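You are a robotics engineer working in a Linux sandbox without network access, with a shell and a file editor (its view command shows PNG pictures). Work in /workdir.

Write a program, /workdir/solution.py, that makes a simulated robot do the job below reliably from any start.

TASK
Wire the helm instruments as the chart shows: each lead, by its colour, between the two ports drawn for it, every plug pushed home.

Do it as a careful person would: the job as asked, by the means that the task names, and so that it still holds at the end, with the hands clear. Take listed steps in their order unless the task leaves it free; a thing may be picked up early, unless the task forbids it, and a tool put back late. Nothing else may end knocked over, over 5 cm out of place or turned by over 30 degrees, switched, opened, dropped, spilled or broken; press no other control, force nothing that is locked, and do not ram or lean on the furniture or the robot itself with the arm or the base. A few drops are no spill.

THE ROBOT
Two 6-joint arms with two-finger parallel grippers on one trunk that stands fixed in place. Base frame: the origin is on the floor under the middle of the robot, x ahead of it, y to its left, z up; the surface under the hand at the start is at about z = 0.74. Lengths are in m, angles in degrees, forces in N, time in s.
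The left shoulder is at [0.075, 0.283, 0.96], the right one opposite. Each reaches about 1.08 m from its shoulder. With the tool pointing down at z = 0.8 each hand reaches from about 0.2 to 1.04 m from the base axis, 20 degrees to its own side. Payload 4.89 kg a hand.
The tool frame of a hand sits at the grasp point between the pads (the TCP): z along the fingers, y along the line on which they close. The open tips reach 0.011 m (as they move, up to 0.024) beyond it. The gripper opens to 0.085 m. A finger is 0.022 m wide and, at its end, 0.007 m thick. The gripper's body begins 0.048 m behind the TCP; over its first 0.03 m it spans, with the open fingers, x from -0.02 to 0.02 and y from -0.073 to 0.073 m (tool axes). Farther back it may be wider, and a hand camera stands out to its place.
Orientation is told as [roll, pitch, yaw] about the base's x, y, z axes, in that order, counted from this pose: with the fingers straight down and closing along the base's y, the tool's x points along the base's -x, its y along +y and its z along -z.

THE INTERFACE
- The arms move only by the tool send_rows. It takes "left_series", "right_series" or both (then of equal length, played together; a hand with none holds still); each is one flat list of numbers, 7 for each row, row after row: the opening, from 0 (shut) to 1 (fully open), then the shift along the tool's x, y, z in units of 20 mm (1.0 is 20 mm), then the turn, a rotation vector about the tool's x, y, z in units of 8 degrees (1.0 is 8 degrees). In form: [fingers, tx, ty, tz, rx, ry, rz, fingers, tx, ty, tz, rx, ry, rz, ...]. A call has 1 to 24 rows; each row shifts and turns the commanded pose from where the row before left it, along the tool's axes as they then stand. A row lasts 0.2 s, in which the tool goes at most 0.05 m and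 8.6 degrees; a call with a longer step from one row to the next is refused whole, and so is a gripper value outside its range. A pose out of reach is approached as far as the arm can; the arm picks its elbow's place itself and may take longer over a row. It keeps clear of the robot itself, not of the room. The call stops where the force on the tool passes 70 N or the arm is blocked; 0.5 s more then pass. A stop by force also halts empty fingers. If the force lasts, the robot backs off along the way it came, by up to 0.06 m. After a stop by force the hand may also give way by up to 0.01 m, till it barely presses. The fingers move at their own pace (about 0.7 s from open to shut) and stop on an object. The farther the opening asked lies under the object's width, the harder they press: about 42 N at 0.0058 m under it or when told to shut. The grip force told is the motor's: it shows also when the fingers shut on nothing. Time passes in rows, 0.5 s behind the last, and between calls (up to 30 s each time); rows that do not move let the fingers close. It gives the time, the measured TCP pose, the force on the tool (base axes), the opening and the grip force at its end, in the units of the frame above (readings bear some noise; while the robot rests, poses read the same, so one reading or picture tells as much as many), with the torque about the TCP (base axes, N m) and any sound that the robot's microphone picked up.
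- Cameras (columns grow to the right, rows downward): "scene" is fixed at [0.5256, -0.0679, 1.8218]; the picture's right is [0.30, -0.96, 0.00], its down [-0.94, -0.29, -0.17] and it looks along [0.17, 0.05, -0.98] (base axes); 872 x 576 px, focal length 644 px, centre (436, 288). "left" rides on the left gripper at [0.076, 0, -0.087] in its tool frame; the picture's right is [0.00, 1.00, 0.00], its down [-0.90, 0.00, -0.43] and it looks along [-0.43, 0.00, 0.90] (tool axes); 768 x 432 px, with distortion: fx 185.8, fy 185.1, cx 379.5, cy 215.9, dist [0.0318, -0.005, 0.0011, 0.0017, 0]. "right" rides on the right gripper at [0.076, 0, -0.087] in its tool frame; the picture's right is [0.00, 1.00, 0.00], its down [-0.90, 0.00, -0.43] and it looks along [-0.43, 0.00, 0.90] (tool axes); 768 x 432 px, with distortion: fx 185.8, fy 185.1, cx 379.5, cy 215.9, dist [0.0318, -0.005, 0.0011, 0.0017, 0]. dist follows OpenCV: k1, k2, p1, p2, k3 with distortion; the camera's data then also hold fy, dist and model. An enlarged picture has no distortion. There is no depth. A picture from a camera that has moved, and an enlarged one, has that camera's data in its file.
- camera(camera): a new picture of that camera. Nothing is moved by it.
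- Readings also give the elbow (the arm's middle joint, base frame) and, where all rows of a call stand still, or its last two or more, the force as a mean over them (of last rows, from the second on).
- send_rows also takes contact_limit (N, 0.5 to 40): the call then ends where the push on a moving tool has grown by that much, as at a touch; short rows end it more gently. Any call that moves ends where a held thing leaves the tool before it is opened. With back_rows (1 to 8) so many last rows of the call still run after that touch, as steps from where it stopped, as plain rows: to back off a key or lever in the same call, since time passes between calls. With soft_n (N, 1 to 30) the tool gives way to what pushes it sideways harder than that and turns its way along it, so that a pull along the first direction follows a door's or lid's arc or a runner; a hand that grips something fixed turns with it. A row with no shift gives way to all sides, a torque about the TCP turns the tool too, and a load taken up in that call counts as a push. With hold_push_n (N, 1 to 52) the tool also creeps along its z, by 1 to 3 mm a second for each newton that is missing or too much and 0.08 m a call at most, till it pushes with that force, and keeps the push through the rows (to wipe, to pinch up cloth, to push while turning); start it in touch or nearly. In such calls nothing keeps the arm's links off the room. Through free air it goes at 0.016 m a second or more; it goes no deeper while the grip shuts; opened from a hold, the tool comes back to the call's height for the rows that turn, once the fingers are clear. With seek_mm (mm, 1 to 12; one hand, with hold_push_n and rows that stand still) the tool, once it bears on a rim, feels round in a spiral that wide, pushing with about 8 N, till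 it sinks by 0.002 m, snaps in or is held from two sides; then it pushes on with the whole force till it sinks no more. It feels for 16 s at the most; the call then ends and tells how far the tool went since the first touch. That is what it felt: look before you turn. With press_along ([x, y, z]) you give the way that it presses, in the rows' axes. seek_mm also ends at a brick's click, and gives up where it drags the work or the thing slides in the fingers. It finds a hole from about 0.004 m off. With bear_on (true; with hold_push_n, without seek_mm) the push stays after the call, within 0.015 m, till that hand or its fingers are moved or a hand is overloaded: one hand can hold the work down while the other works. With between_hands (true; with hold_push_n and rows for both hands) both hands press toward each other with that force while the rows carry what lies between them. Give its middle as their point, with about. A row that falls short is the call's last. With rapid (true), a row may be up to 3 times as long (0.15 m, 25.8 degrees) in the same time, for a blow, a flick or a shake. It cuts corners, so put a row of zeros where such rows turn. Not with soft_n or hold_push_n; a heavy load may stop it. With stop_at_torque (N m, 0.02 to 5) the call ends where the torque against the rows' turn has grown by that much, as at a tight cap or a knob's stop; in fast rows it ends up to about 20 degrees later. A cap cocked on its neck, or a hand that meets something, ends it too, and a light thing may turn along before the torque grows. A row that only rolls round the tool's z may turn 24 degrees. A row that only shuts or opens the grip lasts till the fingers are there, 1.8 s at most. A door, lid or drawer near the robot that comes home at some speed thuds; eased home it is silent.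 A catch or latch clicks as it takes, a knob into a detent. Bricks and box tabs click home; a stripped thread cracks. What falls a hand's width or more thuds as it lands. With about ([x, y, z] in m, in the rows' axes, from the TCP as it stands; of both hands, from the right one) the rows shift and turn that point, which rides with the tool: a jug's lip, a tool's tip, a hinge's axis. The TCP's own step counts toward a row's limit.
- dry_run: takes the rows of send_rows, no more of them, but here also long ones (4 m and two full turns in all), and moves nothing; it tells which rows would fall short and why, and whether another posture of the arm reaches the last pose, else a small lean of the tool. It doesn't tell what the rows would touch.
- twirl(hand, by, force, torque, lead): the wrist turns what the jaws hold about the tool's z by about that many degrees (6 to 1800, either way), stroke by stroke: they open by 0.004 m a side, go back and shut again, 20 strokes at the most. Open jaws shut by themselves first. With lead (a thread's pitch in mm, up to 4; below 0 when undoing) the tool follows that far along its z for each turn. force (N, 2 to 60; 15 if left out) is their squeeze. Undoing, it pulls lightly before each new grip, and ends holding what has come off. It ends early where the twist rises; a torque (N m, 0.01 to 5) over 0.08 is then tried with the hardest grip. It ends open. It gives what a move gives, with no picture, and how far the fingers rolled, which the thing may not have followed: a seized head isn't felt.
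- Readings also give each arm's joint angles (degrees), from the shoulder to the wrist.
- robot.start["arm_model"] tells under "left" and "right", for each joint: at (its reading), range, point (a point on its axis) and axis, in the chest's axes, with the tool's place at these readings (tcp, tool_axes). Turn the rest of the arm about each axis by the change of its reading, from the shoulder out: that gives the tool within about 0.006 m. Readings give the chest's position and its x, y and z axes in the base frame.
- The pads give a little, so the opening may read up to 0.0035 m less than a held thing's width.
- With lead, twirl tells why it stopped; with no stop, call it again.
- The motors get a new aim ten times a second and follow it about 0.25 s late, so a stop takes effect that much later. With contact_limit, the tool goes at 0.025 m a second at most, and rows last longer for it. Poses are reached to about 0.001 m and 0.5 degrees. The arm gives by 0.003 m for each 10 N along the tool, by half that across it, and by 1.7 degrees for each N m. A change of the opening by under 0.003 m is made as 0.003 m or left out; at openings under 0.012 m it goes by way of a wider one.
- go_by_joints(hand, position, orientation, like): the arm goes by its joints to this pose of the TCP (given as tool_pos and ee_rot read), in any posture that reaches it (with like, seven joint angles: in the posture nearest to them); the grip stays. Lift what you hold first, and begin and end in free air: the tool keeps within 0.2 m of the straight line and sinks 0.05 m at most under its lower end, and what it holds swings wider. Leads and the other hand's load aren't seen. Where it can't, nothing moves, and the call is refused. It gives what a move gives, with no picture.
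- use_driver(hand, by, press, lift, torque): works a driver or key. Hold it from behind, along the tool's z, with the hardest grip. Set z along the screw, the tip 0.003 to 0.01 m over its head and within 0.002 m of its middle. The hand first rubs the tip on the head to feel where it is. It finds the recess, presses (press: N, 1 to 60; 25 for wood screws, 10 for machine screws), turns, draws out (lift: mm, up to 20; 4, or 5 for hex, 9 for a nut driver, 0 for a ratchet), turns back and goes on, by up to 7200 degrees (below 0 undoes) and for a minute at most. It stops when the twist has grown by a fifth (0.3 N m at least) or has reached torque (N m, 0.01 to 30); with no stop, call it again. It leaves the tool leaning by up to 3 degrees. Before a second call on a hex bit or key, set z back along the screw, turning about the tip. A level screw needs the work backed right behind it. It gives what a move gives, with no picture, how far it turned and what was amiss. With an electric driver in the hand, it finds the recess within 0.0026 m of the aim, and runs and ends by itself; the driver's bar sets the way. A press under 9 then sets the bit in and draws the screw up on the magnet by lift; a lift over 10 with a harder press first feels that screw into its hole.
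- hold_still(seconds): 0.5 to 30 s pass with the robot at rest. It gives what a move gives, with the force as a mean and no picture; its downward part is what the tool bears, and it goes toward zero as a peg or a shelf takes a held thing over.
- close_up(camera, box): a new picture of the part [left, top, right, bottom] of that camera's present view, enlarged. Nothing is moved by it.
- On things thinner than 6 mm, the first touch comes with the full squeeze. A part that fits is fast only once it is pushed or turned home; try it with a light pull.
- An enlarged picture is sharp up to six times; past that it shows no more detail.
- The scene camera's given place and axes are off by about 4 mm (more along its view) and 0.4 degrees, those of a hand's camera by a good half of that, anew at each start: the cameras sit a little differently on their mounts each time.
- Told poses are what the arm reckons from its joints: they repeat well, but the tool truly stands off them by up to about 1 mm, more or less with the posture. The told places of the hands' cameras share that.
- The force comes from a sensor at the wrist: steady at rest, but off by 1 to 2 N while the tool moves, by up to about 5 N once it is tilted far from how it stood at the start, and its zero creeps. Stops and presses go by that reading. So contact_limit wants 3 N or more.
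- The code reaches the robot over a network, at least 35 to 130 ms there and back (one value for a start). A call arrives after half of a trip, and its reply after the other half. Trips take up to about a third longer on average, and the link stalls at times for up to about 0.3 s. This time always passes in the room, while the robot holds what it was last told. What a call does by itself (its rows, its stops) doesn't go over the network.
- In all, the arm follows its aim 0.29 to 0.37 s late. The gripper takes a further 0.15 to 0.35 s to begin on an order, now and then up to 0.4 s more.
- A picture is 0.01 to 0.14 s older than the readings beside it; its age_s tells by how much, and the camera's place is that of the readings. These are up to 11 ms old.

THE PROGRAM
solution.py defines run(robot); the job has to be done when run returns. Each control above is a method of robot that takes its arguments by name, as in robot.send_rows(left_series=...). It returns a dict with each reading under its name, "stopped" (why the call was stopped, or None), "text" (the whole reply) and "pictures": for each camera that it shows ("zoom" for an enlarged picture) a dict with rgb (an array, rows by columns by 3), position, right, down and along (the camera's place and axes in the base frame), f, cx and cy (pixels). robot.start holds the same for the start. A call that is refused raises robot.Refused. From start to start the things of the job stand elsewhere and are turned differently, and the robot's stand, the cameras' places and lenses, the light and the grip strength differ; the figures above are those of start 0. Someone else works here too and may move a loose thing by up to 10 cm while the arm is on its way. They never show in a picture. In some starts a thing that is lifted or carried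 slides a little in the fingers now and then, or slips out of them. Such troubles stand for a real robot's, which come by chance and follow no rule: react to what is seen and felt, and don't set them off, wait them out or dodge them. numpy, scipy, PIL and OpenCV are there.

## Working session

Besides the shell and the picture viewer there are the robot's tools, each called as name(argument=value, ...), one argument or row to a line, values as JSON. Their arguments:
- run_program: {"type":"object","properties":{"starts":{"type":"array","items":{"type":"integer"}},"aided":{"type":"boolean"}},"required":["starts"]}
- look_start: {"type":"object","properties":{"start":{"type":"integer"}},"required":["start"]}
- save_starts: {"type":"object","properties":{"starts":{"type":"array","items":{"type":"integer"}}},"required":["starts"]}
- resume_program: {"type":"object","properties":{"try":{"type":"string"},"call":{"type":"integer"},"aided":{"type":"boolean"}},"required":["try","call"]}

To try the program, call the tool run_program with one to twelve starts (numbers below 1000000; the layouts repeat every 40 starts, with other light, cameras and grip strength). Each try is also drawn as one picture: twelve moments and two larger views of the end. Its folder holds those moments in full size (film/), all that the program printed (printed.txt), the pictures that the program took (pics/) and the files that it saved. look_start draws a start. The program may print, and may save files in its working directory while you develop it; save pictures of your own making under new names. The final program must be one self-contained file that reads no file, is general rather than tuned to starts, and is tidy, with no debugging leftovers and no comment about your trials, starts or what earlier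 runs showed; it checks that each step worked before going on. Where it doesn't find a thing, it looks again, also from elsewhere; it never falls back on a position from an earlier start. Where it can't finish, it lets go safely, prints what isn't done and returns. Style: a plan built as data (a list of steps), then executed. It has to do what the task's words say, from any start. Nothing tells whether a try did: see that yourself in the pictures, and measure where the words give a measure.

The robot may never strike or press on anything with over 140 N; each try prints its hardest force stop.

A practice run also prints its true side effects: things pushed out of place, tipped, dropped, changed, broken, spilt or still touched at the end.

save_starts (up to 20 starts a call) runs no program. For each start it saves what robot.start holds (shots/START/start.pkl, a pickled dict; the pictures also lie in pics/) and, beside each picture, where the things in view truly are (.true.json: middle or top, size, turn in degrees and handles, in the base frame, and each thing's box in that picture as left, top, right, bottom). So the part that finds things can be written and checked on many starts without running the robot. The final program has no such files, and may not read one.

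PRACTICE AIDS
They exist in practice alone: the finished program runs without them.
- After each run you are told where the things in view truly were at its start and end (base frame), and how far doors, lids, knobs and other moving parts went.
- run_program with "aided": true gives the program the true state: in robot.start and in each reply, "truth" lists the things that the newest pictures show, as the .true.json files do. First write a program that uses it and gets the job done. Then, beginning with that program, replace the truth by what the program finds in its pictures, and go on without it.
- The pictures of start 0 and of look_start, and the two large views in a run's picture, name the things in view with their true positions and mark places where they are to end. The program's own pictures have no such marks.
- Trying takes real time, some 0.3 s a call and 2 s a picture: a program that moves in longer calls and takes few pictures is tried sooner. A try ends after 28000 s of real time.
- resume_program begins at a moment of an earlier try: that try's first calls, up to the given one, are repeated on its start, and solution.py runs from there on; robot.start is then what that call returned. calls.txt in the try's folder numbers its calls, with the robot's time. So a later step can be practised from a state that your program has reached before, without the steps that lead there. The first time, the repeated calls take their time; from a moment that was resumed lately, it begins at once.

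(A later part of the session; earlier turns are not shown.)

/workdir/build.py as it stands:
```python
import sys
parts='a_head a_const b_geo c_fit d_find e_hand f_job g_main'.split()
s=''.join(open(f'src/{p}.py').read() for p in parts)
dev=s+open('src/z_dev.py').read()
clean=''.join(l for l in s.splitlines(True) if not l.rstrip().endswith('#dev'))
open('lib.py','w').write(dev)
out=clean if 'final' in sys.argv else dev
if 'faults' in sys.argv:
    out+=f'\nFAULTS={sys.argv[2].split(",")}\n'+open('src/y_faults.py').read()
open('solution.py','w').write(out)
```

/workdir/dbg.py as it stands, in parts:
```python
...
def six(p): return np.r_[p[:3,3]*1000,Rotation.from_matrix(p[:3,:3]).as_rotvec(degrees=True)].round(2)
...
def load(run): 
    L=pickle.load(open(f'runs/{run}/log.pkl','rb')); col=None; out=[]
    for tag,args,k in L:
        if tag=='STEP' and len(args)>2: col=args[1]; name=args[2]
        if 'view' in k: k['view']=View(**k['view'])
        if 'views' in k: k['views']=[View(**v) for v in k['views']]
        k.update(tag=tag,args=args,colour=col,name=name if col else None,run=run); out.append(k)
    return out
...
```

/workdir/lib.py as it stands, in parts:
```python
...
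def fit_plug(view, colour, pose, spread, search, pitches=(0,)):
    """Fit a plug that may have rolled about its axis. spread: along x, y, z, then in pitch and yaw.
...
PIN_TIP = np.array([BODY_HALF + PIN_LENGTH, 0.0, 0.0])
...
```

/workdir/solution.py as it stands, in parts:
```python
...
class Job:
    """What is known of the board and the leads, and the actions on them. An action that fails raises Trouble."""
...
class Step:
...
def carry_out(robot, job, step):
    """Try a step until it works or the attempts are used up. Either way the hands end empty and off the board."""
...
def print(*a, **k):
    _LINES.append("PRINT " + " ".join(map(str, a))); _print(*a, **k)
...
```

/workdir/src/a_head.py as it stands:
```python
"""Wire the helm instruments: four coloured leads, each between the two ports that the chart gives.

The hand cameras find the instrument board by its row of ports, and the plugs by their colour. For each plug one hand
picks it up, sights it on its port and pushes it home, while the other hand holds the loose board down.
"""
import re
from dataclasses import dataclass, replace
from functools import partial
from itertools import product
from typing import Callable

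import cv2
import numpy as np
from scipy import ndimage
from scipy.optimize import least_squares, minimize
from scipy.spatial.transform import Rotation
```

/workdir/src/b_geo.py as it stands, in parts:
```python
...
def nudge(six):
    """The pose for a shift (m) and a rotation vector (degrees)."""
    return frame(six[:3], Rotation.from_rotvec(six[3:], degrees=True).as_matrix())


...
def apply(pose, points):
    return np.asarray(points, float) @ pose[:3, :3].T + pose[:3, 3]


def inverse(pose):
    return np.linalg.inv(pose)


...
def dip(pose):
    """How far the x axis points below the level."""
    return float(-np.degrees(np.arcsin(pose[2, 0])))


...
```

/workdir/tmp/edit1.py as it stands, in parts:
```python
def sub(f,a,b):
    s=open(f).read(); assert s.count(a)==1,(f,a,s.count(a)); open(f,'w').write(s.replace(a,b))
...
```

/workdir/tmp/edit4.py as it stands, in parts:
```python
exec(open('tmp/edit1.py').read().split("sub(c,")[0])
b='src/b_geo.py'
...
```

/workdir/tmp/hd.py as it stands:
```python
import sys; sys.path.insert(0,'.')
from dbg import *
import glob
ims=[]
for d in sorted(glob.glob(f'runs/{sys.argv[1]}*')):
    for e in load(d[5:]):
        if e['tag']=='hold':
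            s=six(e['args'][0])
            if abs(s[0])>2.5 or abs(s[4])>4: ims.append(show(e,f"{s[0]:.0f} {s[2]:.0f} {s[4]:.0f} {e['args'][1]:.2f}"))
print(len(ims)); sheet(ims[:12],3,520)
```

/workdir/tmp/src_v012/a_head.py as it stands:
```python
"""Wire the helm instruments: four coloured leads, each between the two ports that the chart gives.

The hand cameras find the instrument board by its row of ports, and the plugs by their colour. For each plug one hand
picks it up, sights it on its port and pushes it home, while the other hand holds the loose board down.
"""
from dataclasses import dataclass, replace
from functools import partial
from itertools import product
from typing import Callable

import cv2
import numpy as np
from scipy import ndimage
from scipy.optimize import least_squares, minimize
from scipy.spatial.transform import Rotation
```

```bash
cd /workdir && python3 build.py && cat >> solution.py <<'E'

def _run(robot):
    pics = {n: robot.camera(camera=n)["pictures"][n] for n in ("left", "right")}
    robot.start = {**robot.start, "pictures": pics}
    job = Job(robot)
    job.wired = {"RADIO DATA": "green", "PLOTTER DATA": "green"}
    for step in [Step(Job.calibrate), Step(Job.connect, ("blue", "PLOTTER DEPTH"))]:
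        carry_out(robot, job, step)
    print(job.home)
E
```

```text
(no output)
```

resume_program(
  try="013_start66",
  call=156,
)

```text
start 66: the program ran to its end; ended at 420 s after 45 calls; force stops 0; side effects: none; picture: runs/014_start66/film.png
truly, at the start (base frame, m): red instrument lead middle [0.558, -0.075, 0.755]; red instrument plug middle [0.561, 0.209, 0.76], turned 0.0 degrees; red instrument plug middle [0.555, -0.36, 0.76], turned 0.0 degrees; yellow instrument lead middle [0.604, 0.014, 0.755]; yellow instrument plug middle [0.607, 0.298, 0.76], turned 0.0 degrees; yellow instrument plug middle [0.601, -0.271, 0.76], turned 0.0 degrees; blue instrument lead middle [0.648, -0.057, 0.755]; blue instrument plug middle [0.651, 0.228, 0.76], turned 0.0 degrees; blue instrument plug middle [0.645, -0.341, 0.76], turned 0.0 degrees; green instrument lead middle [0.694, 0.033, 0.755]; green instrument plug middle [0.698, 0.317, 0.76], turned 1.0 degrees; green instrument plug middle [0.692, -0.252, 0.76], turned 0.0 degrees
truly, at the end (base frame, m): red instrument lead middle [0.558, -0.075, 0.755]; red instrument plug middle [0.562, 0.209, 0.76], turned 2.0 degrees; red instrument plug middle [0.555, -0.36, 0.76], turned 175.0 degrees; yellow instrument lead middle [0.604, 0.014, 0.755]; yellow instrument plug middle [0.609, 0.298, 0.76], turned 22.0 degrees; yellow instrument plug middle [0.601, -0.271, 0.76], turned 169.0 degrees; blue instrument lead middle [0.655, -0.123, 0.768]; blue instrument plug middle [0.768, -0.075, 0.798], turned -95.0 degrees; blue instrument plug middle [0.632, -0.345, 0.76], turned 157.0 degrees; green instrument lead middle [0.643, -0.02, 0.77]; green instrument plug middle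 [0.771, 0.124, 0.797], turned -82.0 degrees; green instrument plug middle [0.768, -0.129, 0.797], turned -95.0 degrees; helm instrument board middle [0.7, -0.017, 0.803], turned -91.0 degrees; wiring chart middle [0.994, -0.014, 0.873], turned -90.0 degrees
{'PLOTTER DEPTH'}
```

```bash
cd /workdir && grep -v "^    " runs/014_start66/trace.txt | cut -c1-200; python3 tmp/hd.py 014 2>&1 | tail -1
```

```text
STEP calibrate 0
calibrate left [-2.2, 1.5, -0.6, 0.1, 0.0, 0.1] 0.926
calibrate right [-0.2, 2.7, 3.2, 0.1, -0.0, -0.1] 0.872
STEP connect blue PLOTTER DEPTH 0
board [783.0, -19.6, 797.1, 0.0, 0.0, -0.7] [0.945, 0.965, 0.985, 0.648, 0.968, 0.946, 0.948, 0.66, 0.98, 0.958, 0.926]
plugs blue [(0.64, [633.0, -352.0], -97), (0.47, [704.0, -11.0], -37), (0.75, [636.0, -347.0], -97), (0.63, [701.0, -3.0], -55)]
hover 1 [-2.1, -4.6, 4.8, -4.0, 19.6, 23.0] [695.6, -4.0, 764.9, 5.4, 19.3, -31.1] 0.968
touch -3.9
board [783.6, -19.5, 797.5, 0.0, 0.0, -0.5] [0.924, 0.949, 0.962, 0.58, 0.972, 0.93, 0.915, 0.611, 0.982, 0.98, 0.948]
steady [-147.0, 194.0, 78.8, 0.0, 180.0, 0.0] 0.537
sight [-0.3, 1.2, -0.1, 0.0, -0.0, -0.0] 0.931
hold [-2.4, 0.0, 6.2, -0.1, -0.1, 0.3] 0.716
aimed [-28.9, -0.7, -0.1, -0.0, 0.0, 0.2] [-0.3, 0.7, 0.1]
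entered 2.6 [-23.1, -0.1, -0.3, -0.1, 0.3, 0.1] [-1.9, -0.3, 1.4]
push 2.6 [-5.4, 0.7, 1.7] False
push 2.9 [-11.2, -0.1, 3.4] False
push 5.6 [-8.7, -0.6, 2.8] False
push 6.5 [-12.6, -1.4, 2.7] False
push 7.1 [-16.6, -2.1, 2.8] False
push 10.1 [-14.0, -2.5, 2.2] False
push 11.4 [-15.2, -1.9, 2.3] True
push 11.4 [-21.7, -3.8, 3.0] True
seating PLOTTER DEPTH [-14.2, 0.1, 0.0, 0.0, 1.3, -0.4] -0.5 0.989 0.919
PRINT {'PLOTTER DEPTH'}
ValueError: need at least one array to concatenate
```

```bash
cd /workdir && python3 build.py final && awk 'length>120{print FILENAME": "FNR": "length}' solution.py; python3 - <<'E'
import ast,re,collections
s=open('/workdir/solution.py').read(); t=ast.parse(s)
names=collections.Counter(re.findall(r'[A-Za-z_][A-Za-z_0-9]*',s))
defs=set()
for n in ast.walk(t):
    if isinstance(n,(ast.FunctionDef,ast.ClassDef)): defs.add(n.name)
    if isinstance(n,ast.Name) and isinstance(n.ctx,ast.Store): defs.add(n.id)
    if isinstance(n,ast.alias): defs.add((n.asname or n.name))
print('once only:',[d for d in defs if names[d]<2])
for f in ast.walk(t):
    if isinstance(f,ast.FunctionDef):
        st={n.id for n in ast.walk(f) if isinstance(n,ast.Name) and isinstance(n.ctx,ast.Store)}|{a.arg for a in f.args.args}
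        ld={n.id for n in ast.walk(f) if isinstance(n,ast.Name) and isinstance(n.ctx,ast.Load)}
        if st-ld-{'_','self'}: print(f.name,st-ld-{'_','self'})
E
grep -n "note\|dev" solution.py; sed -n '/^class Job/,$p' solution.py
```

```text
once only: ['run']
rest {'attempt'}
class Job:
    """What is known of the board and the leads, and the actions on them. An action that fails raises Trouble."""

    def __init__(self, robot):
        readings = dict(robot.start)
        self.hands = [Hand(robot, name, readings) for name in ("left", "right")]
        self.board = None
        self.wired = {}
        self.home = set()
        self.rejected = []
        self.crowded = False
        self.holder, self.held = None, None

    def other(self, hand):
        return self.hands[hand is self.hands[0]]

    def nearest_hand(self, *poses):
        """The hand that reaches these poses with the least stretch, and that stretch."""
        return min(((hand, max(map(hand.stretch, poses))) for hand in self.hands), key=lambda pair: pair[1])

    def port(self, name):
        return self.board @ frame([0, PORTS[name], 0])

    def bring_over(self, hand, pose):
        """Put the other hand out of the way, and bring this one over a pose, ready to take a plug."""
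        self.other(hand).arrive(rest_pose(self.other(hand)))
        hand.opening = PICK_OPENING
        hand.arrive(at_travel_height(pose), settle=1)

    # ------------------------------------------------ looking

    def track_board(self, views):
        """Find the board anew. Returns whether it has moved."""
        board, scores = locate_board(views, self.wired)
        if np.sum(scores > 0.45) < 5:
            raise Trouble("the row of ports is not to be seen")
        moved = self.board is None or np.abs(apply(board, PORT_PLACES) - apply(self.board, PORT_PLACES)).max() > 0.012
        self.board = board
        return moved

    def survey(self, attempt):
        """Look at the board with both cameras, at each attempt from somewhere else."""
        x, *ys = LOOKOUTS[attempt % len(LOOKOUTS)]
        middle = frame([0.8, 0, 0]) if self.board is None else self.board
        move_together({hand: at_travel_height(middle @ tool_pose([x, y, 0], TILT)) for hand, y in zip(self.hands, ys)})
        views = [hand.look() for hand in self.hands]
        self.track_board(views)
        return views

    def choose_plug(self, views, colour, name):
        """The pose of the plug to put into a port: of its lead's loose plugs, the one on that port's side."""
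        seated = [apply(self.port(each), [-BODY_HALF, 0, 0]) for each in CHART[colour] if each in self.wired]
        found = [(score - 0.3 * sum(distance(plug, bad) < 0.02 for bad in self.rejected), plug)
                 for view in views for score, plug in find_plugs(view, self.board, colour)
                 if all(np.linalg.norm(view.project(place) - view.project(plug[:3, 3])) > 14 for place in seated)
                 and self.choose_grasp(plug, name)]
        if not found:
            raise Trouble(f"no loose {colour} plug is to be seen where a hand can take it")
        (_, best), *others = distinct(found, 0.03)
        plugs = [best] + [plug for score, plug in others[:1] if score > 0.55 and not seated]
        side = np.sign(2 * PORTS[name] - sum(PORTS[each] for each in CHART[colour]))
        return max(plugs, key=lambda plug: side * (inverse(self.board) @ plug)[1, 3])

    def seating(self, hand, colour, name):
        """From a close picture: the port's pose, and how far its plug stands off it (inf if no plug shows)."""
        port = self.port(name)
        view = hand.zoom(apply(port, [[0.0, 0, RING_RADIUS], [-0.045, 0, 0]]), 16)
        port, _ = fit_port(view, filled_ring_outline, port, 0.006)
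        guess = port @ frame([-BODY_HALF - 0.002, 0, 0])
        plug, share = fit_plug(view, colour, guess, [0.005, 0.001, 0.0002, 1, 1], 0.01)
        standing = -apply(inverse(port), plug[:3, 3])[0] - BODY_HALF
        return port, standing if share > 0.35 and standing > -0.004 else np.inf

    # ------------------------------------------------ picking up, carrying and laying down

    def can_take(self, grasp):
        """Whether the wrist can turn to this pose, and the gripper then keeps off the instruments."""
        corners = apply(inverse(self.board) @ grasp, GRIPPER_CORNERS)
        return abs(tool_yaw(grasp)) < 135 and np.all((corners[:, 0] < -0.004) | (corners[:, 2] > TOP_LEVEL))

    def choose_grasp(self, plug, name):
        """A grasp for a plug, if there is one; by choice the one with which it can go straight to its port."""
        hand, stretch = self.nearest_hand(grasp_pose(plug), aimed(self.port(name), -PIN_LENGTH))
        if stretch < MOST_STRETCH and self.can_take(grasp_pose(plug)) and not self.crowded:
            return Grasp(hand, TILT, 0.0, direct=True)
        for turn, tilt in product((0, 180, 25, -25, 155, -155), (0.0, TILT)):
            hand, stretch = self.nearest_hand(grasp_pose(plug, tilt, turn))
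            if stretch < MOST_STRETCH and self.can_take(grasp_pose(plug, tilt, turn)):
                return Grasp(hand, tilt, turn, direct=False)
        return None

    def measure_plug(self, hand, colour, plug):
        """The exact pose of a plug that lies under the hand, flat or with its rear on a cord."""
        view = hand.zoom([plug[:3, 3]], 45)
        near = [pose for _, pose in find_plugs(view, self.board, colour) if distance(pose, plug) < 0.06]
        spread = [0.008, 0.008, 0.003, 2, 8]
        seen, share = fit_plug(view, colour, near[0] if near else plug, spread, 0.012, pitches=(0, 10, 20))
        if share < 0.4:
            self.rejected.append(plug)
            raise Trouble(f"the {colour} plug is not where it seemed to be")
        return seen if dip(seen) > 5 else frame(seen[:3, 3], turned(yaw=heading(seen)))

    def approach(self, colour, name, plug):
        """Hover over a plug and measure it, anew if it lies otherwise than it seemed. Returns its pose and grasp."""
        for _ in range(3):
            grasp = self.choose_grasp(plug, name)
            if not grasp:
                break
            hand, hover = grasp.hand, shifted(grasp_pose(plug, grasp.tilt, grasp.turn), 0.045 * UP)
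            self.bring_over(hand, hover)
            hand.arrive(hover, 0.005, settle=1, contact_limit=8)
            seemed, plug = plug, self.measure_plug(hand, colour, plug)
            if grasp.direct:
                grasp = replace(grasp, tilt=max(0.0, TILT - dip(plug)))
            if (distance(plug, seemed) < 0.025 and abs(wrapped(heading(plug) - heading(seemed))) < 30
                    and self.can_take(grasp_pose(plug, grasp.tilt, grasp.turn))):
                return plug, grasp
            hand.arrive(at_travel_height(hand.pose))
        self.rejected.append(plug)
        raise Trouble(f"no way was found to take the {colour} plug")

    def pick(self, colour, plug, grasp):
        """Take a plug off the mat by its body, drawing it back first so that its pin lifts no other cord.

        If the fingers find no room beside it, the next try is made in the other hold."""
        hand, target = grasp.hand, grasp_pose(plug, grasp.tilt, grasp.turn)
        hand.arrive(shifted(target, 0.022 * UP), 0.005, contact_limit=8)
        hand.move(shifted(target, -0.005 * UP), 0.0015, contact_limit=4)
        hand.shift(0.001 * UP)
        above = hand.pose[2, 3] - target[2, 3]
        self.crowded = not self.crowded
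        if above > (0.003 if grasp.direct else 0.007):
            raise Trouble(f"something lies in the fingers' way beside the {colour} plug")
        hand.grip(0.0)
        if abs(hand.gap - 2 * BODY_RADIUS) > 0.002:
            hand.grip(PICK_OPENING)
            raise Trouble(f"the fingers did not close on the {colour} plug alone")
        self.holder, self.crowded = hand, False
        rise = above * UP * (abs(above) > 0.003)
        self.held = inverse(shifted(grasp_pose(plug, grasp.tilt, 180.0 * (abs(grasp.turn) > 90)), rise)) @ plug
        drawn_back = shifted(hand.pose, 0.008 * UP - 0.02 * plug[:3, 0])
        if self.can_take(drawn_back):
            self.carry(drawn_back)
        self.carry(shifted(hand.pose, 0.07 * UP))

    def check_hold(self):
        if self.holder.gap < BODY_RADIUS or "left the" in str(self.holder.readings["stopped"]):
            self.holder.grip(PICK_OPENING)
            self.holder = None
            raise Trouble("the plug slipped out of the fingers")

    def carry(self, target):
        """Move with a plug in the hand, stopping if its cord pulls or it is lost."""
        stopped = self.holder.move(target, 0.005, settle=1, contact_limit=12)
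        self.check_hold()
        if stopped:
            raise Trouble(f"the plug was held back on its way ({stopped})")

    def lay_down(self, wish_y):
        """Lay the held plug on a bare spot of the mat, its pin turned to the instruments as far as the wrist goes."""
        hand = self.holder
        plug, yaw = hand.pose @ self.held, tool_yaw(hand.pose)
        turn = turned(yaw=np.clip(wrapped(yaw - heading(plug) + heading(self.board)), -90, 90) - yaw)
        spots = bare_spots(hand.look(), self.board, (-0.13, wish_y), 0.04)
        places = apply(self.board, spots[np.abs(spots[:, 1] - wish_y) < 0.1] + 0.085 * UP)
        self.carry(hand.first_in_reach(frame(place, turn @ plug[:3, :3]) @ inverse(self.held) for place in places))
        self.let_go()

    def let_go(self):
        """Lower the held plug to whatever is under it, and open the fingers."""
        hand, self.holder = self.holder, None
        hand.shift((TABLE_HEIGHT - hand.pose[2, 3]) * UP, 0.003, contact_limit=4)
        hand.shift(0.001 * UP)
        hand.grip(PICK_OPENING)

    # ------------------------------------------------ plugging in

    def steady(self, helper, name):
        """Press the board down with the free hand's closed fingers, on a bare spot of the mat."""
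        wish = np.array([-0.16, PORTS[name] + helper.side * 0.26, 0.0])
        helper.opening = 0.0
        lookouts = (self.board @ tool_pose(wish + [-way, helper.side * way, 0]) for way in np.arange(0, 0.3, 0.01))
        helper.arrive(helper.first_in_reach(map(at_travel_height, lookouts)), settle=1)
        view = helper.look()
        if self.track_board([view, self.other(helper).look()]):
            raise Trouble("the board has been moved")
        spots = bare_spots(view, self.board, wish, 0.026)
        overs = (self.board @ tool_pose(spot + (SHUT_TIP + 0.1) * UP) for spot in spots
                 if 0.22 < helper.side * (spot[1] - PORTS[name]) < 0.45)
        over = helper.first_in_reach(pose for pose in overs if all(distance(pose, bad) > 0.03 for bad in self.rejected))
        self.rejected.append(over)
        helper.arrive(over)
        helper.arrive(shifted(over, -0.085 * UP), 0.005, contact_limit=8)
        if not helper.shift(-0.025 * UP, 0.002, contact_limit=4):
            raise Trouble("the steadying hand did not come down on the mat")
        play({helper: [helper.row()] * 6}, hold_push_n=STEADYING_FORCE, bear_on=True)
        self.rejected.pop()

    def measure_hold(self, view, colour):
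        """Find anew how the plug lies in the fingers."""
        hand = self.holder
        spread = [0.003, 0.0005, 0.0005, 5, 0.3]
        plug, share = fit_plug(view, colour, hand.pose @ self.held, spread, 0.008, pitches=(0, -8, 8))
        if share < 0.3:
            raise Trouble("the plug does not show well between the fingers")
        self.held = inverse(hand.pose) @ plug

    def zoom_on_hold(self, port):
        plug = self.holder.pose @ self.held
        return self.holder.zoom([apply(plug, [-0.02, 0, -BODY_RADIUS]), apply(port, [0, 0, RING_RADIUS])], 7)

    def sight(self, colour, port):
        """Measure the port and the held plug in one close picture, moving until the port shows between the fingers."""
        for _ in range(4):
            self.carry(aimed(port, 0.034, self.held))
            view = self.zoom_on_hold(port)
            seen, share = fit_port(view, ring_outline, port, 0.009)
            if share < 0.35:
                raise Trouble("the port does not show well")
            change = np.abs(apply(inverse(port), seen[:3, 3])[1:]).max()
            port = frame(seen[:3, 3], self.board[:3, :3])
            if change < 0.002:
                break
        self.measure_hold(view, colour)
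        pads_front = apply(inverse(self.held), GRIPPER_CORNERS[0])[0]
        if pads_front > BODY_HALF - 0.001 or abs(self.held[2, 0] - USUAL_HOLD[2, 0]) > 0.2:
            raise Trouble("the plug has slid in the fingers")
        return port

    def depth(self, port):
        """How far the held plug's pin is in the port."""
        return apply(inverse(port) @ self.holder.pose @ self.held, PIN_TIP)[0]

    def push(self, port, free, deep, hard):
        """Push the held plug along the port's axis until it has latched, is that deep, or takes that hard a push."""
        hand, axis, force = self.holder, port[:3, 0], 0.0
        for _ in range(18):
            before, snapped = self.depth(port), hand.snapped
            if before > deep or force > hard:
                break
            hand.shift(0.002 * axis, 0.001)
            force = (free - hand.force) @ axis
            if snapped and force > 15 and self.depth(port) - before < 0.0006:
                break
        if force > 15:
            hand.shift(-0.7 * axis * (force - 5) / ARM_STIFFNESS, 0.004)

    def feel_for_hole(self, port):
        """Feel round the port's rim with the pin; if it sinks in, set it straight. Returns the port's pose as felt."""
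        hand = self.holder
        along = (port[:3, 0] @ hand.pose[:3, :3]).tolist()
        play({hand: [hand.row()] * 3}, hold_push_n=12, seek_mm=4, press_along=along)
        self.check_hold()
        depth = self.depth(port)
        if depth > ENTRY_DEPTH:
            port = frame(apply(hand.pose @ self.held, PIN_TIP - [depth, 0, 0]), port[:3, :3])
            hand.move(aimed(port, -depth, self.held), 0.001, settle=1)
        return port

    def enter(self, colour, name):
        """Bring the pin into the port's mouth. Returns the port's pose and the force read in free air."""
        hand, port = self.holder, self.port(name)
        for _ in range(3):
            port = self.sight(colour, port)
            self.carry(aimed(port, 0.004, self.held))
            free = hand.force
            hand.shift(0.014 * port[:3, 0], 0.001, contact_limit=11)
            self.check_hold()
            self.push(port, free, ENTRY_DEPTH, ENTRY_PUSH)
            if self.depth(port) < ENTRY_DEPTH:
                port = self.feel_for_hole(port)
            if self.depth(port) > ENTRY_DEPTH:
                return port, free
            hand.shift(-0.012 * port[:3, 0], 0.004)
        raise Trouble(f"the {colour} plug does not go into {name}")

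    def pull_out(self, colour, name, port):
        """Draw back a held plug that will not go in, so that it is laid down and taken afresh."""
        self.wired.pop(name, None)
        self.holder.shift(-0.03 * port[:3, 0], 0.004)
        raise Trouble(f"the {colour} plug sticks in the mouth of {name}")

    def push_home(self, colour, name, port, free):
        """Push the plug in, let go of it, and look whether it is home."""
        hand, again = self.holder, name in self.wired
        self.push(port, free, PIN_LENGTH + 0.007, MOST_PUSH)
        if not hand.snapped and not again:
            self.measure_hold(self.zoom_on_hold(port), colour)
            if self.depth(port) < ENTRY_DEPTH:
                self.pull_out(colour, name, port)
        self.wired[name], self.holder = colour, None
        hand.grip(PICK_OPENING)
        hand.move(backed_off(hand.pose, 0.055), 0.015, settle=1)
        if self.seating(hand, colour, name)[1] > (HOME_GAP if again else HOME_GAP / 2):
            raise Trouble(f"the {colour} plug is not home in {name}")
        self.home.add(name)

    def plug_in(self, views, colour, name):
        """Take a loose plug and put it into its port, or lay it down where it can be taken better."""
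        plug, grasp = self.approach(colour, name, self.choose_plug(views, colour, name))
        hand = grasp.hand
        self.pick(colour, plug, grasp)
        if not grasp.direct:
            self.lay_down(hand.side * max(hand.side * PORTS[name], -hand.side * self.board[1, 3]))
            raise Trouble(f"the {colour} plug had to be laid down for a better hold")
        self.carry(shifted(aimed(self.port(name), 0.07, self.held), 0.04 * UP))
        self.steady(self.other(hand), name)
        self.push_home(colour, name, *self.enter(colour, name))

    def push_again(self, colour, name):
        """Take hold of a plug that is in its port but not home, and push it in; or take it out, if it is blocked."""
        over = backed_off(aimed(self.port(name), -PIN_LENGTH), 0.055)
        hand, _ = self.nearest_hand(aimed(self.port(name), -PIN_LENGTH))
        self.bring_over(hand, over)
        self.steady(self.other(hand), name)
        hand.arrive(over, 0.005, settle=1, contact_limit=8)
        port, standing = self.seating(hand, colour, name)
        if standing > PIN_LENGTH + 0.003:
            del self.wired[name]
            raise Trouble(f"the {colour} plug has come out of {name}")
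        hand.arrive(aimed(port, standing - PIN_LENGTH), 0.003, contact_limit=6)
        free = hand.force
        hand.grip(0.0)
        self.holder, self.held = hand, USUAL_HOLD
        if standing > BLOCKED_GAP:
            self.pull_out(colour, name, port)
        self.push_home(colour, name, port, free)

    def withdraw(self):
        """Lift both hands off the board; a plug that is still held is laid down."""
        for hand in self.hands:
            if hand is not self.holder and hand.pose[2, 3] < TRAVEL_HEIGHT - 0.025:
                hand.move(at_travel_height(hand.pose))
        if self.holder:
            try:
                self.other(self.holder).arrive(rest_pose(self.other(self.holder)))
                place = apply(inverse(self.board), self.holder.pose[:3, 3])
                self.carry(shifted(self.holder.pose, self.board[:3, 0] * min(0.0, -0.1 - place[0])))
                self.lay_down(place[1])
            except Trouble:
                if self.holder:
                    self.let_go()
            self.withdraw()

    # ------------------------------------------------ the steps of the plan

    def calibrate(self, attempt):
        """Calibrate both cameras, over the bare near part of the table."""
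        move_together({hand: tool_pose([0.36, hand.side * (0.2 + 0.02 * attempt), TRAVEL_HEIGHT], 4 * attempt)
                       for hand in self.hands})
        for hand in self.hands:
            hand.calibrate()

    def connect(self, attempt, colour, name):
        """Put one of a lead's plugs into a port, and push it home."""
        views = self.survey(attempt)
        if name in self.wired:
            self.push_again(colour, name)
        else:
            self.plug_in(views, colour, name)

    def check(self, attempt, colour, name):
        """See that a plug is still home after all the other work, and put it right if it is not."""
        if name in self.home:
            self.home.remove(name)
            over = backed_off(aimed(self.port(name), -PIN_LENGTH), 0.13)
            hand, _ = self.nearest_hand(over)
            self.bring_over(hand, over)
            if self.seating(hand, colour, name)[1] < HOME_GAP:
                self.home.add(name)
                return
        self.connect(attempt, colour, name)

    def rest(self, attempt):
        move_together({hand: rest_pose(hand) for hand in self.hands})


# ---------------------------------------------------------------- the plan

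@dataclass(frozen=True)
class Step:
    action: Callable
    arguments: tuple = ()


def make_plan():
    """Each lead goes first to its port nearer the board's middle, which leaves slack for its other end."""
    ends = [(colour, name) for colour, names in CHART.items()
            for name in sorted(names, key=lambda each: abs(PORTS[each]))]
    return [Step(Job.calibrate),
            *(Step(Job.connect, end) for end in ends),
            *(Step(Job.check, end) for end in sorted(ends, key=lambda end: PORTS[end[1]])),
            Step(Job.rest)]


def works(robot, action):
    try:
        action()
    except (Trouble, robot.Refused) as trouble:
        print(f"Trouble: {trouble}.")
        return False
    return True


def carry_out(robot, job, step):
    """Try a step until it works or the attempts are used up. Either way the hands end empty and off the board."""
    for attempt in range(ATTEMPTS):
        done = works(robot, partial(step.action, job, attempt, *step.arguments))
        works(robot, job.withdraw)
        if done:
            return


def run(robot):
    job = Job(robot)
    for step in make_plan():
        carry_out(robot, job, step)
    missing = [f"{colour} in {name}" for colour, names in CHART.items() for name in names if name not in job.home]
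    print("Not done: " + ", ".join(missing) if missing else "All leads are wired.")
```

```bash
cd /workdir && cat > tmp/slide.py <<'E'
import sys; sys.path.insert(0,'.')
from dbg import *
import glob
from multiprocessing import Pool
E=[e for d in sorted(glob.glob('runs/009*')) for e in load(d[5:]) if e['tag']=='hold'][::3]
SP={'now':[0.003,0.0005,0.0005,5,0.3],'z2':[0.003,0.0005,0.002,5,0.3]}
P={'none':[0,0,0,0,0,0],'z+3':[0,0,.003,0,0,0],'z+6':[0,0,.006,0,0,0],'x+4':[.004,0,0,0,0,0],'x-4':[-.004,0,0,0,0,0],'p+10':[0,0,0,0,10,0],'p-10':[0,0,0,0,-10,0],'p-20':[0,0,0,0,-20,0]}
def f(a):
    i,s,p=a; e=E[i]; ref=e['plug']
    plug,share=fit_plug(e['view'],e['colour'],ref@nudge(np.array(P[p])),SP[s],0.008,pitches=(0,-8,8))
    return np.r_[(apply(inverse(ref)@plug,PIN_TIP)-PIN_TIP)*1000,dip(inverse(ref)@plug),share-e['args'][1]]
if __name__=='__main__':
  import os; print(len(E),os.cpu_count())
  with Pool(min(8,os.cpu_count())) as pool:
    for s in SP:
        for p in P:
            r=np.array(pool.map(f,[(i,s,p) for i in range(len(E))]))
            print(s,p,'tip z err',np.percentile(r[:,2],[5,50,95]).round(1),'x',np.percentile(r[:,0],[5,50,95]).round(1),'pitch',np.percentile(r[:,3],[5,50,95]).round(1),'dshare',np.median(r[:,4]).round(2),flush=True)
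E
OMP_NUM_THREADS=1 timeout 560 python3 tmp/slide.py
```

```text
34 2
now none tip z err [-0.1  0.2  0.5] x [-0.4 -0.1  0.4] pitch [-1.1 -0.6 -0.2] dshare 0.06
now z+3 tip z err [1.6 1.8 2.2] x [-4.4 -3.9 -3.1] pitch [0.4 0.9 1.4] dshare -0.03
now z+6 tip z err [3.7 4.1 8.5] x [-10.1  -9.   -5.3] pitch [-8.2  2.8  4.2] dshare -0.2
now x+4 tip z err [-0.2  0.1  0.4] x [-0.5  0.1  0.8] pitch [-1.2 -0.7 -0.2] dshare 0.06
now x-4 tip z err [-0.2  0.2  0.5] x [-0.5 -0.1  0.6] pitch [-1.1 -0.5 -0.2] dshare 0.06
now p+10 tip z err [-0.1  0.2  0.4] x [-0.5 -0.1  0.4] pitch [-1.2 -0.6 -0.2] dshare 0.06
now p-10 tip z err [-0.1  0.2  0.4] x [-0.4 -0.1  0.4] pitch [-1.2 -0.6 -0.1] dshare 0.05
now p-20 tip z err [ 0.2  4.4 16.2] x [-9.6 -2.1  2.5] pitch [-41.2 -10.1  -0.4] dshare -0.16
z2 none tip z err [-0.4  0.2  0.4] x [-0.5  0.2  1. ] pitch [-1.3 -0.6 -0.2] dshare 0.06
z2 z+3 tip z err [-0.1  0.3  0.7] x [-1.2 -0.4  0.4] pitch [-1.2 -0.5  0.1] dshare 0.05
z2 z+6 tip z err [0.1 0.5 0.8] x [-1.5 -0.7  0.2] pitch [-0.9 -0.3  0.2] dshare 0.05
z2 x+4 tip z err [-0.5 -0.   0.3] x [-0.2  0.5  1.2] pitch [-1.4 -0.7 -0.3] dshare 0.06
z2 x-4 tip z err [-0.1  0.3  0.5] x [-0.8 -0.3  0.5] pitch [-1.1 -0.5  0. ] dshare 0.06
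z2 p+10 tip z err [-0.3  0.1  0.4] x [-0.5  0.   0.9] pitch [-1.2 -0.6 -0.1] dshare 0.06
z2 p-10 tip z err [-0.4  0.1  0.4] x [-0.4  0.1  1. ] pitch [-1.3 -0.7 -0.2] dshare 0.06
z2 p-20 tip z err [ 1.3  9.4 19.6] x [-11.1  -2.9   2.1] pitch [-43.6 -19.9  -4.4] dshare -0.13
```

```bash
cd /workdir && cat > tmp/slide2.py <<'E'
import sys; sys.path.insert(0,'.')
from dbg import *
import glob,time
from multiprocessing import Pool
E=[e for d in sorted(glob.glob('runs/009*')+glob.glob('runs/013*')) for e in load(d[5:]) if e['tag']=='hold' and abs(six(e['args'][0])[4])<5]
P={'z+3':[0,0,.003,0,0,0],'z-3':[0,0,-.003,0,0,0],'z+6':[0,0,.006,0,0,0],'x+4':[.004,0,0,0,0,0],'p+20':[0,0,0,0,20,0],'p-10':[0,0,0,0,-10,0],'p-20':[0,0,0,0,-20,0]}
def two(view,colour,plug):
    slid,_=fit_plug(view,colour,plug,[0.003,0.0005,0.002,5,0.3],0.008,pitches=(0,-9,9,18))
    moved=abs(apply(inverse(plug),slid[:3,3])[2])>0.0015 or abs(dip(slid)-dip(plug))>5
    return *fit_plug(view,colour,slid if moved else plug,[0.003,0.0005,0.0005,5,0.3],0.008),moved
def f(a):
    i,p=a; e=E[i]
    if p is None:
        prior=e['tool']@e['prior'] if 'prior' in e else e['plug']@inverse(e['args'][0])
        ref,sh=fit_plug(e['view'],e['colour'],prior,[0.003,0.0005,0.0005,5,0.3],0.008,pitches=(0,-8,8))
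    else: ref,sh=e['plug'],e['args'][1]; prior=ref@nudge(np.array(P[p]))
    plug,share,moved=two(e['view'],e['colour'],prior)
    return np.r_[(apply(inverse(ref)@plug,PIN_TIP)-PIN_TIP)*1000,dip(inverse(ref)@plug),share-sh,moved]
if __name__=='__main__':
  print(len(E))
  with Pool(2) as pool:
        for p in [None,*P]:
            I=range(0,len(E),1 if p is None else 7)
            r=np.array(pool.map(f,[(i,p) for i in I]))
            print(p,'tip z err',np.percentile(r[:,2],[0,5,50,95,100]).round(1),'x',np.percentile(r[:,0],[5,50,95]).round(1),'pitch',np.percentile(r[:,3],[5,50,95]).round(1),'dshare',np.median(r[:,4]).round(2),'moved',r[:,5].sum(),flush=True)
            if p is None:
                for i in np.where((r[:,5]>0)|(abs(r[:,2])>0.4))[0]: print('  ',E[i]['run'],E[i]['name'],r[i].round(2))
E
OMP_NUM_THREADS=1 timeout 575 python3 tmp/slide2.py
```

```text
156
None tip z err [-1.7 -0.1  0.   0.1  0.7] x [-0.2  0.   0.3] pitch [-0.1 -0.   0.1] dshare 0.0 moved 6.0
   009_start1 AERIAL GPS [ 0.06 -0.24  0.02 -0.09  0.02  1.  ]
   009_start3 PLOTTER GPS [ 3.41 -0.07 -1.57 -1.44  0.05  1.  ]
   009_start3 PLOTTER GPS [ 3.62 -0.11 -1.65 -1.56  0.09  1.  ]
   009_start3 PLOTTER GPS [ 3.75 -0.08 -1.71 -1.65  0.09  1.  ]
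   013_start103 PLOTTER DEPTH [ 2.87 -0.2  -1.28 -1.36  0.05  1.  ]
   013_start103 PLOTTER POWER [ 3.38  0.47 -1.46 -1.4   0.04  1.  ]
   013_start58 AERIAL GPS [-0.42  0.91  0.65 -0.38 -0.02  0.  ]
z+3 tip z err [-0.3 -0.3  0.1  0.4  0.5] x [-0.6 -0.1  0.7] pitch [-1.  -0.4  0.2] dshare 0.05 moved 23.0
z-3 tip z err [-0.9 -0.5 -0.   0.3  0.3] x [-0.2  0.4  1.1] pitch [-1.2 -0.5 -0.1] dshare 0.05 moved 22.0
z+6 tip z err [-0.2 -0.1  0.3  0.6  0.6] x [-0.8 -0.2  0.4] pitch [-0.9 -0.3  0.2] dshare 0.04 moved 23.0
x+4 tip z err [-0.8 -0.2  0.   0.2  0.3] x [-0.1  0.2  0.6] pitch [-1.1 -0.5 -0.1] dshare 0.05 moved 1.0
p+20 tip z err [-12.4 -10.9   0.    0.4   1. ] x [-2.6 -0.1  0.8] pitch [-1.  -0.4 15.4] dshare 0.03 moved 23.0
p-10 tip z err [-0.7 -0.4  0.   0.3  0.4] x [-0.3  0.2  0.9] pitch [-1.  -0.5  0. ] dshare 0.05 moved 23.0
p-20 tip z err [-0.6 -0.4 -0.   0.3  0.4] x [-0.2  0.1  0.9] pitch [-1.  -0.5  0. ] dshare 0.05 moved 23.0
```

```bash
cd /workdir && cat > tmp/edit5.py <<'E'
exec(open('tmp/edit1.py').read().split("sub(c,")[0])
sub(j,'''        """Find anew how the plug lies in the fingers."""
        hand = self.holder
        spread = [0.003, 0.0005, 0.0005, 5, 0.3]
        plug, share = fit_plug(view, colour, hand.pose @ self.held, spread, 0.008, pitches=(0, -8, 8))
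''','''        """Find anew how the plug lies in the fingers: first roughly, in case it has slid, then finely."""
        hand = self.holder
        plug = hand.pose @ self.held
        rough, _ = fit_plug(view, colour, plug, [0.003, 0.0005, 0.002, 5, 0.3], 0.008, pitches=(0, -9, 9, -18, 18))
        slid = abs(rough[2, 3] - plug[2, 3]) > 0.0015 or abs(dip(rough) - dip(plug)) > 5
        plug, share = fit_plug(view, colour, rough if slid else plug, [0.003, 0.0005, 0.0005, 5, 0.3], 0.008)
''')
E
python3 tmp/edit5.py; python3 build.py
awk '/STEP connect yellow PLOTTER GPS 0/,/STEP connect yellow PLOTTER GPS 1/' runs/009_start3/trace.txt | cut -c1-170 | head -44;  awk '/STEP connect red PLOTTER POWER 0/,/^hold/' runs/013_start103/trace.txt | cut -c1-170 | head -44
```

```text
STEP connect yellow PLOTTER GPS 0
    t306.9 l n7  [0.5552, 0.2535, 0.9453] [0.1, -19.7, 0.1] F[-0.5, -0.6, 0.5] g0.0851 0.1  
    t306.9 r n7  [0.5552, -0.1447, 0.945] [-0.1, -20.0, -0.2] F[-0.2, 0.7, 0.0] g0.0851 0.0  
board [794.1, 53.2, 797.4, 0.0, 0.0, 0.0] [0.932, 0.966, 0.985, 0.634, 0.968, 0.752, 0.468, 0.644, 0.966, 0.457, 0.885]
plugs yellow [(0.92, [612.0, 369.0], 90), (0.46, [781.0, -366.0], -126), (1.14, [615.0, 379.0], 90), (0.86, [613.0, -201.0], -90)]
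    t311.6 r n8  [0.3797, -0.3603, 1.0501] [0.1, -0.1, 0.0] F[-0.5, -0.1, 1.4] g0.0851 0.1  
    t314.8 l n13  [0.6155, 0.3685, 0.9448] [-0.5, -19.9, 90.3] F[-1.2, -0.9, 0.2] g0.0272 0.1  
    t320.3 l n26 {'contact_limit': 8} [0.6162, 0.3695, 0.8307] [0.1, -20.1, 90.0] F[-1.1, -0.3, 0.3] g0.0272 0.1  
    t321.3 l n26 {'contact_limit': 8} [0.6159, 0.3695, 0.8254] [0.1, -20.1, 90.0] F[-1.0, -0.6, 0.5] g0.0272 0.0  
hover 1 [-10.1, 0.8, 1.0, 0.0, 0.9, -0.2] [614.6, 368.9, 761.4, -0.7, 0.7, 89.8] 0.972
    t322.9 l n2  [0.6143, 0.3589, 0.8023] [0.2, -19.7, 89.5] F[-1.3, -0.3, 0.4] g0.0272 0.1  
    t327.2 l n18 {'contact_limit': 4} [0.6147, 0.3587, 0.7782] [0.1, -20.1, 89.5] F[-1.4, -0.5, 0.8] g0.0272 0.0 stopped in row 18 (left hand): the force on the tool chan
    t328.0 l n1  [0.6138, 0.3593, 0.7792] [0.1, -20.1, 89.5] F[-1.3, -0.3, 0.2] g0.0272 0.0  
touch -1.2
    t329.3 l n1  [0.6137, 0.3593, 0.7793] [0.1, -20.1, 90.0] F[-1.6, -0.3, 0.4] g0.0156 41.7  
    t333.1 l n16 {'contact_limit': 12} [0.6139, 0.3588, 0.8539] [0.1, -20.1, 90.0] F[-1.3, -0.6, -0.2] g0.0156 41.3  
    t338.6 l n55 {'contact_limit': 12} [0.647, 0.245, 0.8542] [0.2, -20.2, 50.0] F[-1.2, 0.1, 0.0] g0.0156 41.7  
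    t344.1 l n55 {'contact_limit': 12} [0.6803, 0.1325, 0.8559] [0.3, -20.2, 10.0] F[-1.0, -0.2, -0.2] g0.0156 41.3  
    t346.1 l n55 {'contact_limit': 12} [0.6881, 0.1041, 0.8565] [0.1, -20.3, -0.1] F[-0.5, -0.3, 0.1] g0.0156 42.4  
    t349.6 r n10  [0.634, -0.1564, 0.9465] [0.0, -0.1, 0.0] F[-0.9, -0.3, 0.8] g0.0 31.3  
board [794.7, 52.8, 797.4, 0.0, 0.0, 0.2] [0.927, 0.947, 0.971, 0.639, 0.963, 0.943, 0.625, 0.566, 0.98, 0.0, 0.934]
steady [-154.5, -208.0, -21.2, 0.0, 180.0, 0.0]
    t352.1 r n2  [0.6403, -0.1553, 0.8754] [0.0, 0.0, 0.0] F[-0.5, 0.9, 1.7] g0.0 31.1  
    t356.1 r n17 {'contact_limit': 8} [0.6406, -0.1557, 0.791] [0.0, 0.0, 0.5] F[0.0, 0.4, 0.8] g0.0 30.7  
    t358.8 r n13 {'contact_limit': 4} [0.6401, -0.1557, 0.7755] [0.0, 0.0, 0.5] F[-0.2, 0.3, 1.2] g0.0 31.2 stopped in row 11 (right hand): the force on the tool changed 
    t360.7 r n6 {'hold_push_n': 35.0, 'bear_on': True} [0.6401, -0.1557, 0.7754] [-0.1, 0.0, 0.5] F[-9.7, -3.2, 35.6] g0.0 31.7  
    t364.8 l n13 {'contact_limit': 12} [0.7254, 0.1032, 0.816] [0.1, -20.4, 0.0] F[-0.4, -0.7, 0.5] g0.0156 41.8  
sight [-0.4, 2.1, 0.4, -0.0, 0.0, -0.0] 0.878
    t366.0 l n2 {'contact_limit': 12} [0.7246, 0.1053, 0.8161] [-0.2, -19.7, 0.6] F[-0.6, -0.5, 0.2] g0.0156 42.1  
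sight [-0.1, -0.1, -0.2, -0.0, 0.0, -0.0] 0.937
hold [-1.0, 0.1, -0.1, 0.2, 0.7, 0.2] 0.661
    t368.9 l n8 {'contact_limit': 12} [0.7545, 0.1054, 0.8168] [0.2, -20.4, -0.1] F[-1.0, -0.3, -0.1] g0.0156 42.0  
aimed [-30.5, 0.0, 0.1, 0.4, 0.3, -0.1] [-1.0, -0.3, -0.1]
    t371.1 l n14 {'contact_limit': 11} [0.758, 0.1052, 0.8173] [0.3, -20.2, 0.0] F[-2.4, 0.6, 1.3] g0.0156 41.6 stopped in row 8 (left hand): the force on the tool change
entered -1.3 [-27.0, -0.1, 0.6, 0.5, 0.5, 0.1] [-1.4, 0.9, 1.4]
    t372.6 l n4  [0.7458, 0.1051, 0.816] [0.1, -20.7, 0.0] F[-0.3, 0.0, 0.5] g0.0156 41.3  
    t374.4 l n6 {'contact_limit': 12} [0.7253, 0.1059, 0.8173] [-0.4, -20.7, 0.2] F[-0.9, -0.5, 0.3] g0.0156 41.8  
sight [0.3, -0.1, 0.2, 0.0, 0.0, -0.0] 0.931
hold [-0.9, 0.0, -0.1, 0.4, 0.8, 0.2] 0.671
    t377.3 l n8 {'contact_limit': 12} [0.7555, 0.1058, 0.8164] [-0.4, -20.7, -0.3] F[-1.0, -0.5, 0.5] g0.0156 42.1  
aimed [-29.6, 0.2, -0.5, 0.0, 0.1, -0.4] [-1.0, -0.5, 0.5]
    t379.4 l n14 {'contact_limit': 11} [0.758, 0.1056, 0.8174] [-0.2, -20.3, -0.2] F[-2.1, 0.4, 0.6] g0.0156 41.5 stopped in row 8 (left hand): the force on the tool chan
entered -1.5 [-27.2, 0.1, 0.5, 0.2, 0.5, -0.2] [-1.1, 0.9, 0.1]
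    t380.8 l n4  [0.7466, 0.1047, 0.816] [-0.4, -20.8, -0.2] F[-0.5, 0.0, 0.5] g0.0156 41.7  
STEP connect red PLOTTER POWER 0
    t827.9 l n9  [0.5962, 0.2426, 0.9441] [-0.3, -20.0, 0.2] F[-0.8, 0.1, 0.4] g0.0847 0.0  
    t827.9 r n9  [0.5982, -0.1584, 0.9446] [-0.1, -19.9, 0.5] F[0.8, 1.2, -1.5] g0.0847 0.1  
board [835.7, 43.2, 797.6, 0.0, 0.0, 0.3] [0.906, 0.956, 0.971, 0.572, 0.539, 0.816, 0.385, 0.621, 0.96, 0.484, 0.0]
plugs red [(0.85, [610.0, 268.0], 84), (1.01, [612.0, -302.0], -90), (0.99, [611.0, 274.0], 90)]
    t832.7 l n7  [0.3799, 0.359, 1.0506] [-0.1, -0.1, 0.4] F[0.3, 0.0, -0.5] g0.0847 0.0  
    t836.1 r n14  [0.6126, -0.2921, 0.9446] [0.2, -20.1, -89.5] F[1.2, 0.9, -0.3] g0.0268 0.1  
    t841.6 r n25 {'contact_limit': 8} [0.6129, -0.2922, 0.8249] [0.2, -20.1, -90.0] F[1.3, 0.9, 0.6] g0.0268 0.0  
    t842.5 r n25 {'contact_limit': 8} [0.6129, -0.2922, 0.825] [0.2, -20.1, -90.0] F[1.2, 0.9, 0.7] g0.0268 0.0  
hover 1 [-1.3, 3.3, 0.2, 0.0, -0.7, 0.4] [615.6, -300.9, 760.8, -0.6, -0.6, -89.3] 0.97
    t845.8 r n5 {'contact_limit': 8} [0.6157, -0.2912, 0.802] [0.1, -20.1, -89.5] F[0.9, 0.6, 0.1] g0.0268 0.0  
    t850.1 r n19 {'contact_limit': 4} [0.6156, -0.2904, 0.7786] [-0.4, -19.9, -88.8] F[1.5, 0.6, 0.5] g0.0268 0.1 stopped in row 19 (right hand): the force on the tool ch
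    t851.0 r n1  [0.6156, -0.2903, 0.7795] [-0.4, -19.9, -88.8] F[1.6, 0.2, 0.2] g0.0268 0.1  
touch -0.4
    t852.5 r n1  [0.6156, -0.2903, 0.7795] [-0.4, -19.8, -88.8] F[1.4, 0.5, 0.1] g0.016 44.7  
    t854.4 r n6 {'contact_limit': 12} [0.6156, -0.2706, 0.7882] [-0.4, -19.9, -88.8] F[1.2, -0.2, -0.5] g0.016 44.8  
    t858.2 r n16 {'contact_limit': 12} [0.615, -0.271, 0.858] [-0.4, -19.9, -88.8] F[1.1, 0.5, -1.1] g0.016 44.8  
    t863.7 r n68 {'contact_limit': 12} [0.6568, -0.1595, 0.8578] [0.0, -19.9, -57.4] F[1.5, 0.4, -0.1] g0.016 45.0  
    t869.2 r n68 {'contact_limit': 12} [0.6985, -0.048, 0.8583] [0.3, -20.2, -25.3] F[0.7, 0.5, -1.0] g0.016 44.8  
    t873.9 r n68 {'contact_limit': 12} [0.7312, 0.0394, 0.8584] [0.1, -20.1, -0.1] F[0.7, 0.6, -1.3] g0.016 44.7  
    t876.5 l n9  [0.6749, 0.2995, 0.9443] [0.1, 0.2, 0.4] F[0.2, -0.1, 0.1] g0.0 31.6  
board [836.8, 44.8, 798.3, 0.0, 0.0, 0.4] [0.951, 0.96, 0.97, 0.625, 0.689, 0.875, 0.582, 0.633, 0.976, 0.082, 0.0]
steady [-159.0, 257.0, 78.8, 0.0, -180.0, -0.0] 0.537
    t879.3 l n2  [0.6759, 0.3007, 0.8775] [-0.1, -0.3, 0.4] F[-0.5, 0.1, 0.5] g0.0 32.2  
    t883.6 l n18 {'contact_limit': 8} [0.6762, 0.3007, 0.7925] [0.1, 0.2, 0.4] F[-0.1, 0.3, 0.1] g0.0 32.0  
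    t886.4 l n13 {'contact_limit': 4} [0.6753, 0.3008, 0.7761] [0.1, 0.2, 0.4] F[0.3, 0.7, 1.1] g0.0 31.7 stopped in row 11 (left hand): the force on the tool changed by 
    t888.4 l n6 {'hold_push_n': 35.0, 'bear_on': True} [0.6753, 0.3007, 0.776] [0.2, 0.0, 0.4] F[-10.3, 1.2, 34.9] g0.0 34.7  
    t892.5 r n13 {'contact_limit': 12} [0.7679, 0.0417, 0.8174] [0.1, -20.2, 0.4] F[0.6, 1.3, -0.6] g0.016 44.8  
sight [0.1, 0.3, -0.4, -0.0, 0.0, -0.0] 0.947
hold [-1.7, -0.1, -0.4, -0.1, -0.7, -0.7] 0.682
```

```bash
cd /workdir && python3 build.py final && awk 'length>120' solution.py | wc -l && grep -c "note\|#dev\|FAULT" solution.py; cp solution.py tmp/sol_v015.py; md5sum solution.py
```

```text
0
0
764db561fdc1b88ef97c79f867df663f  solution.py
```

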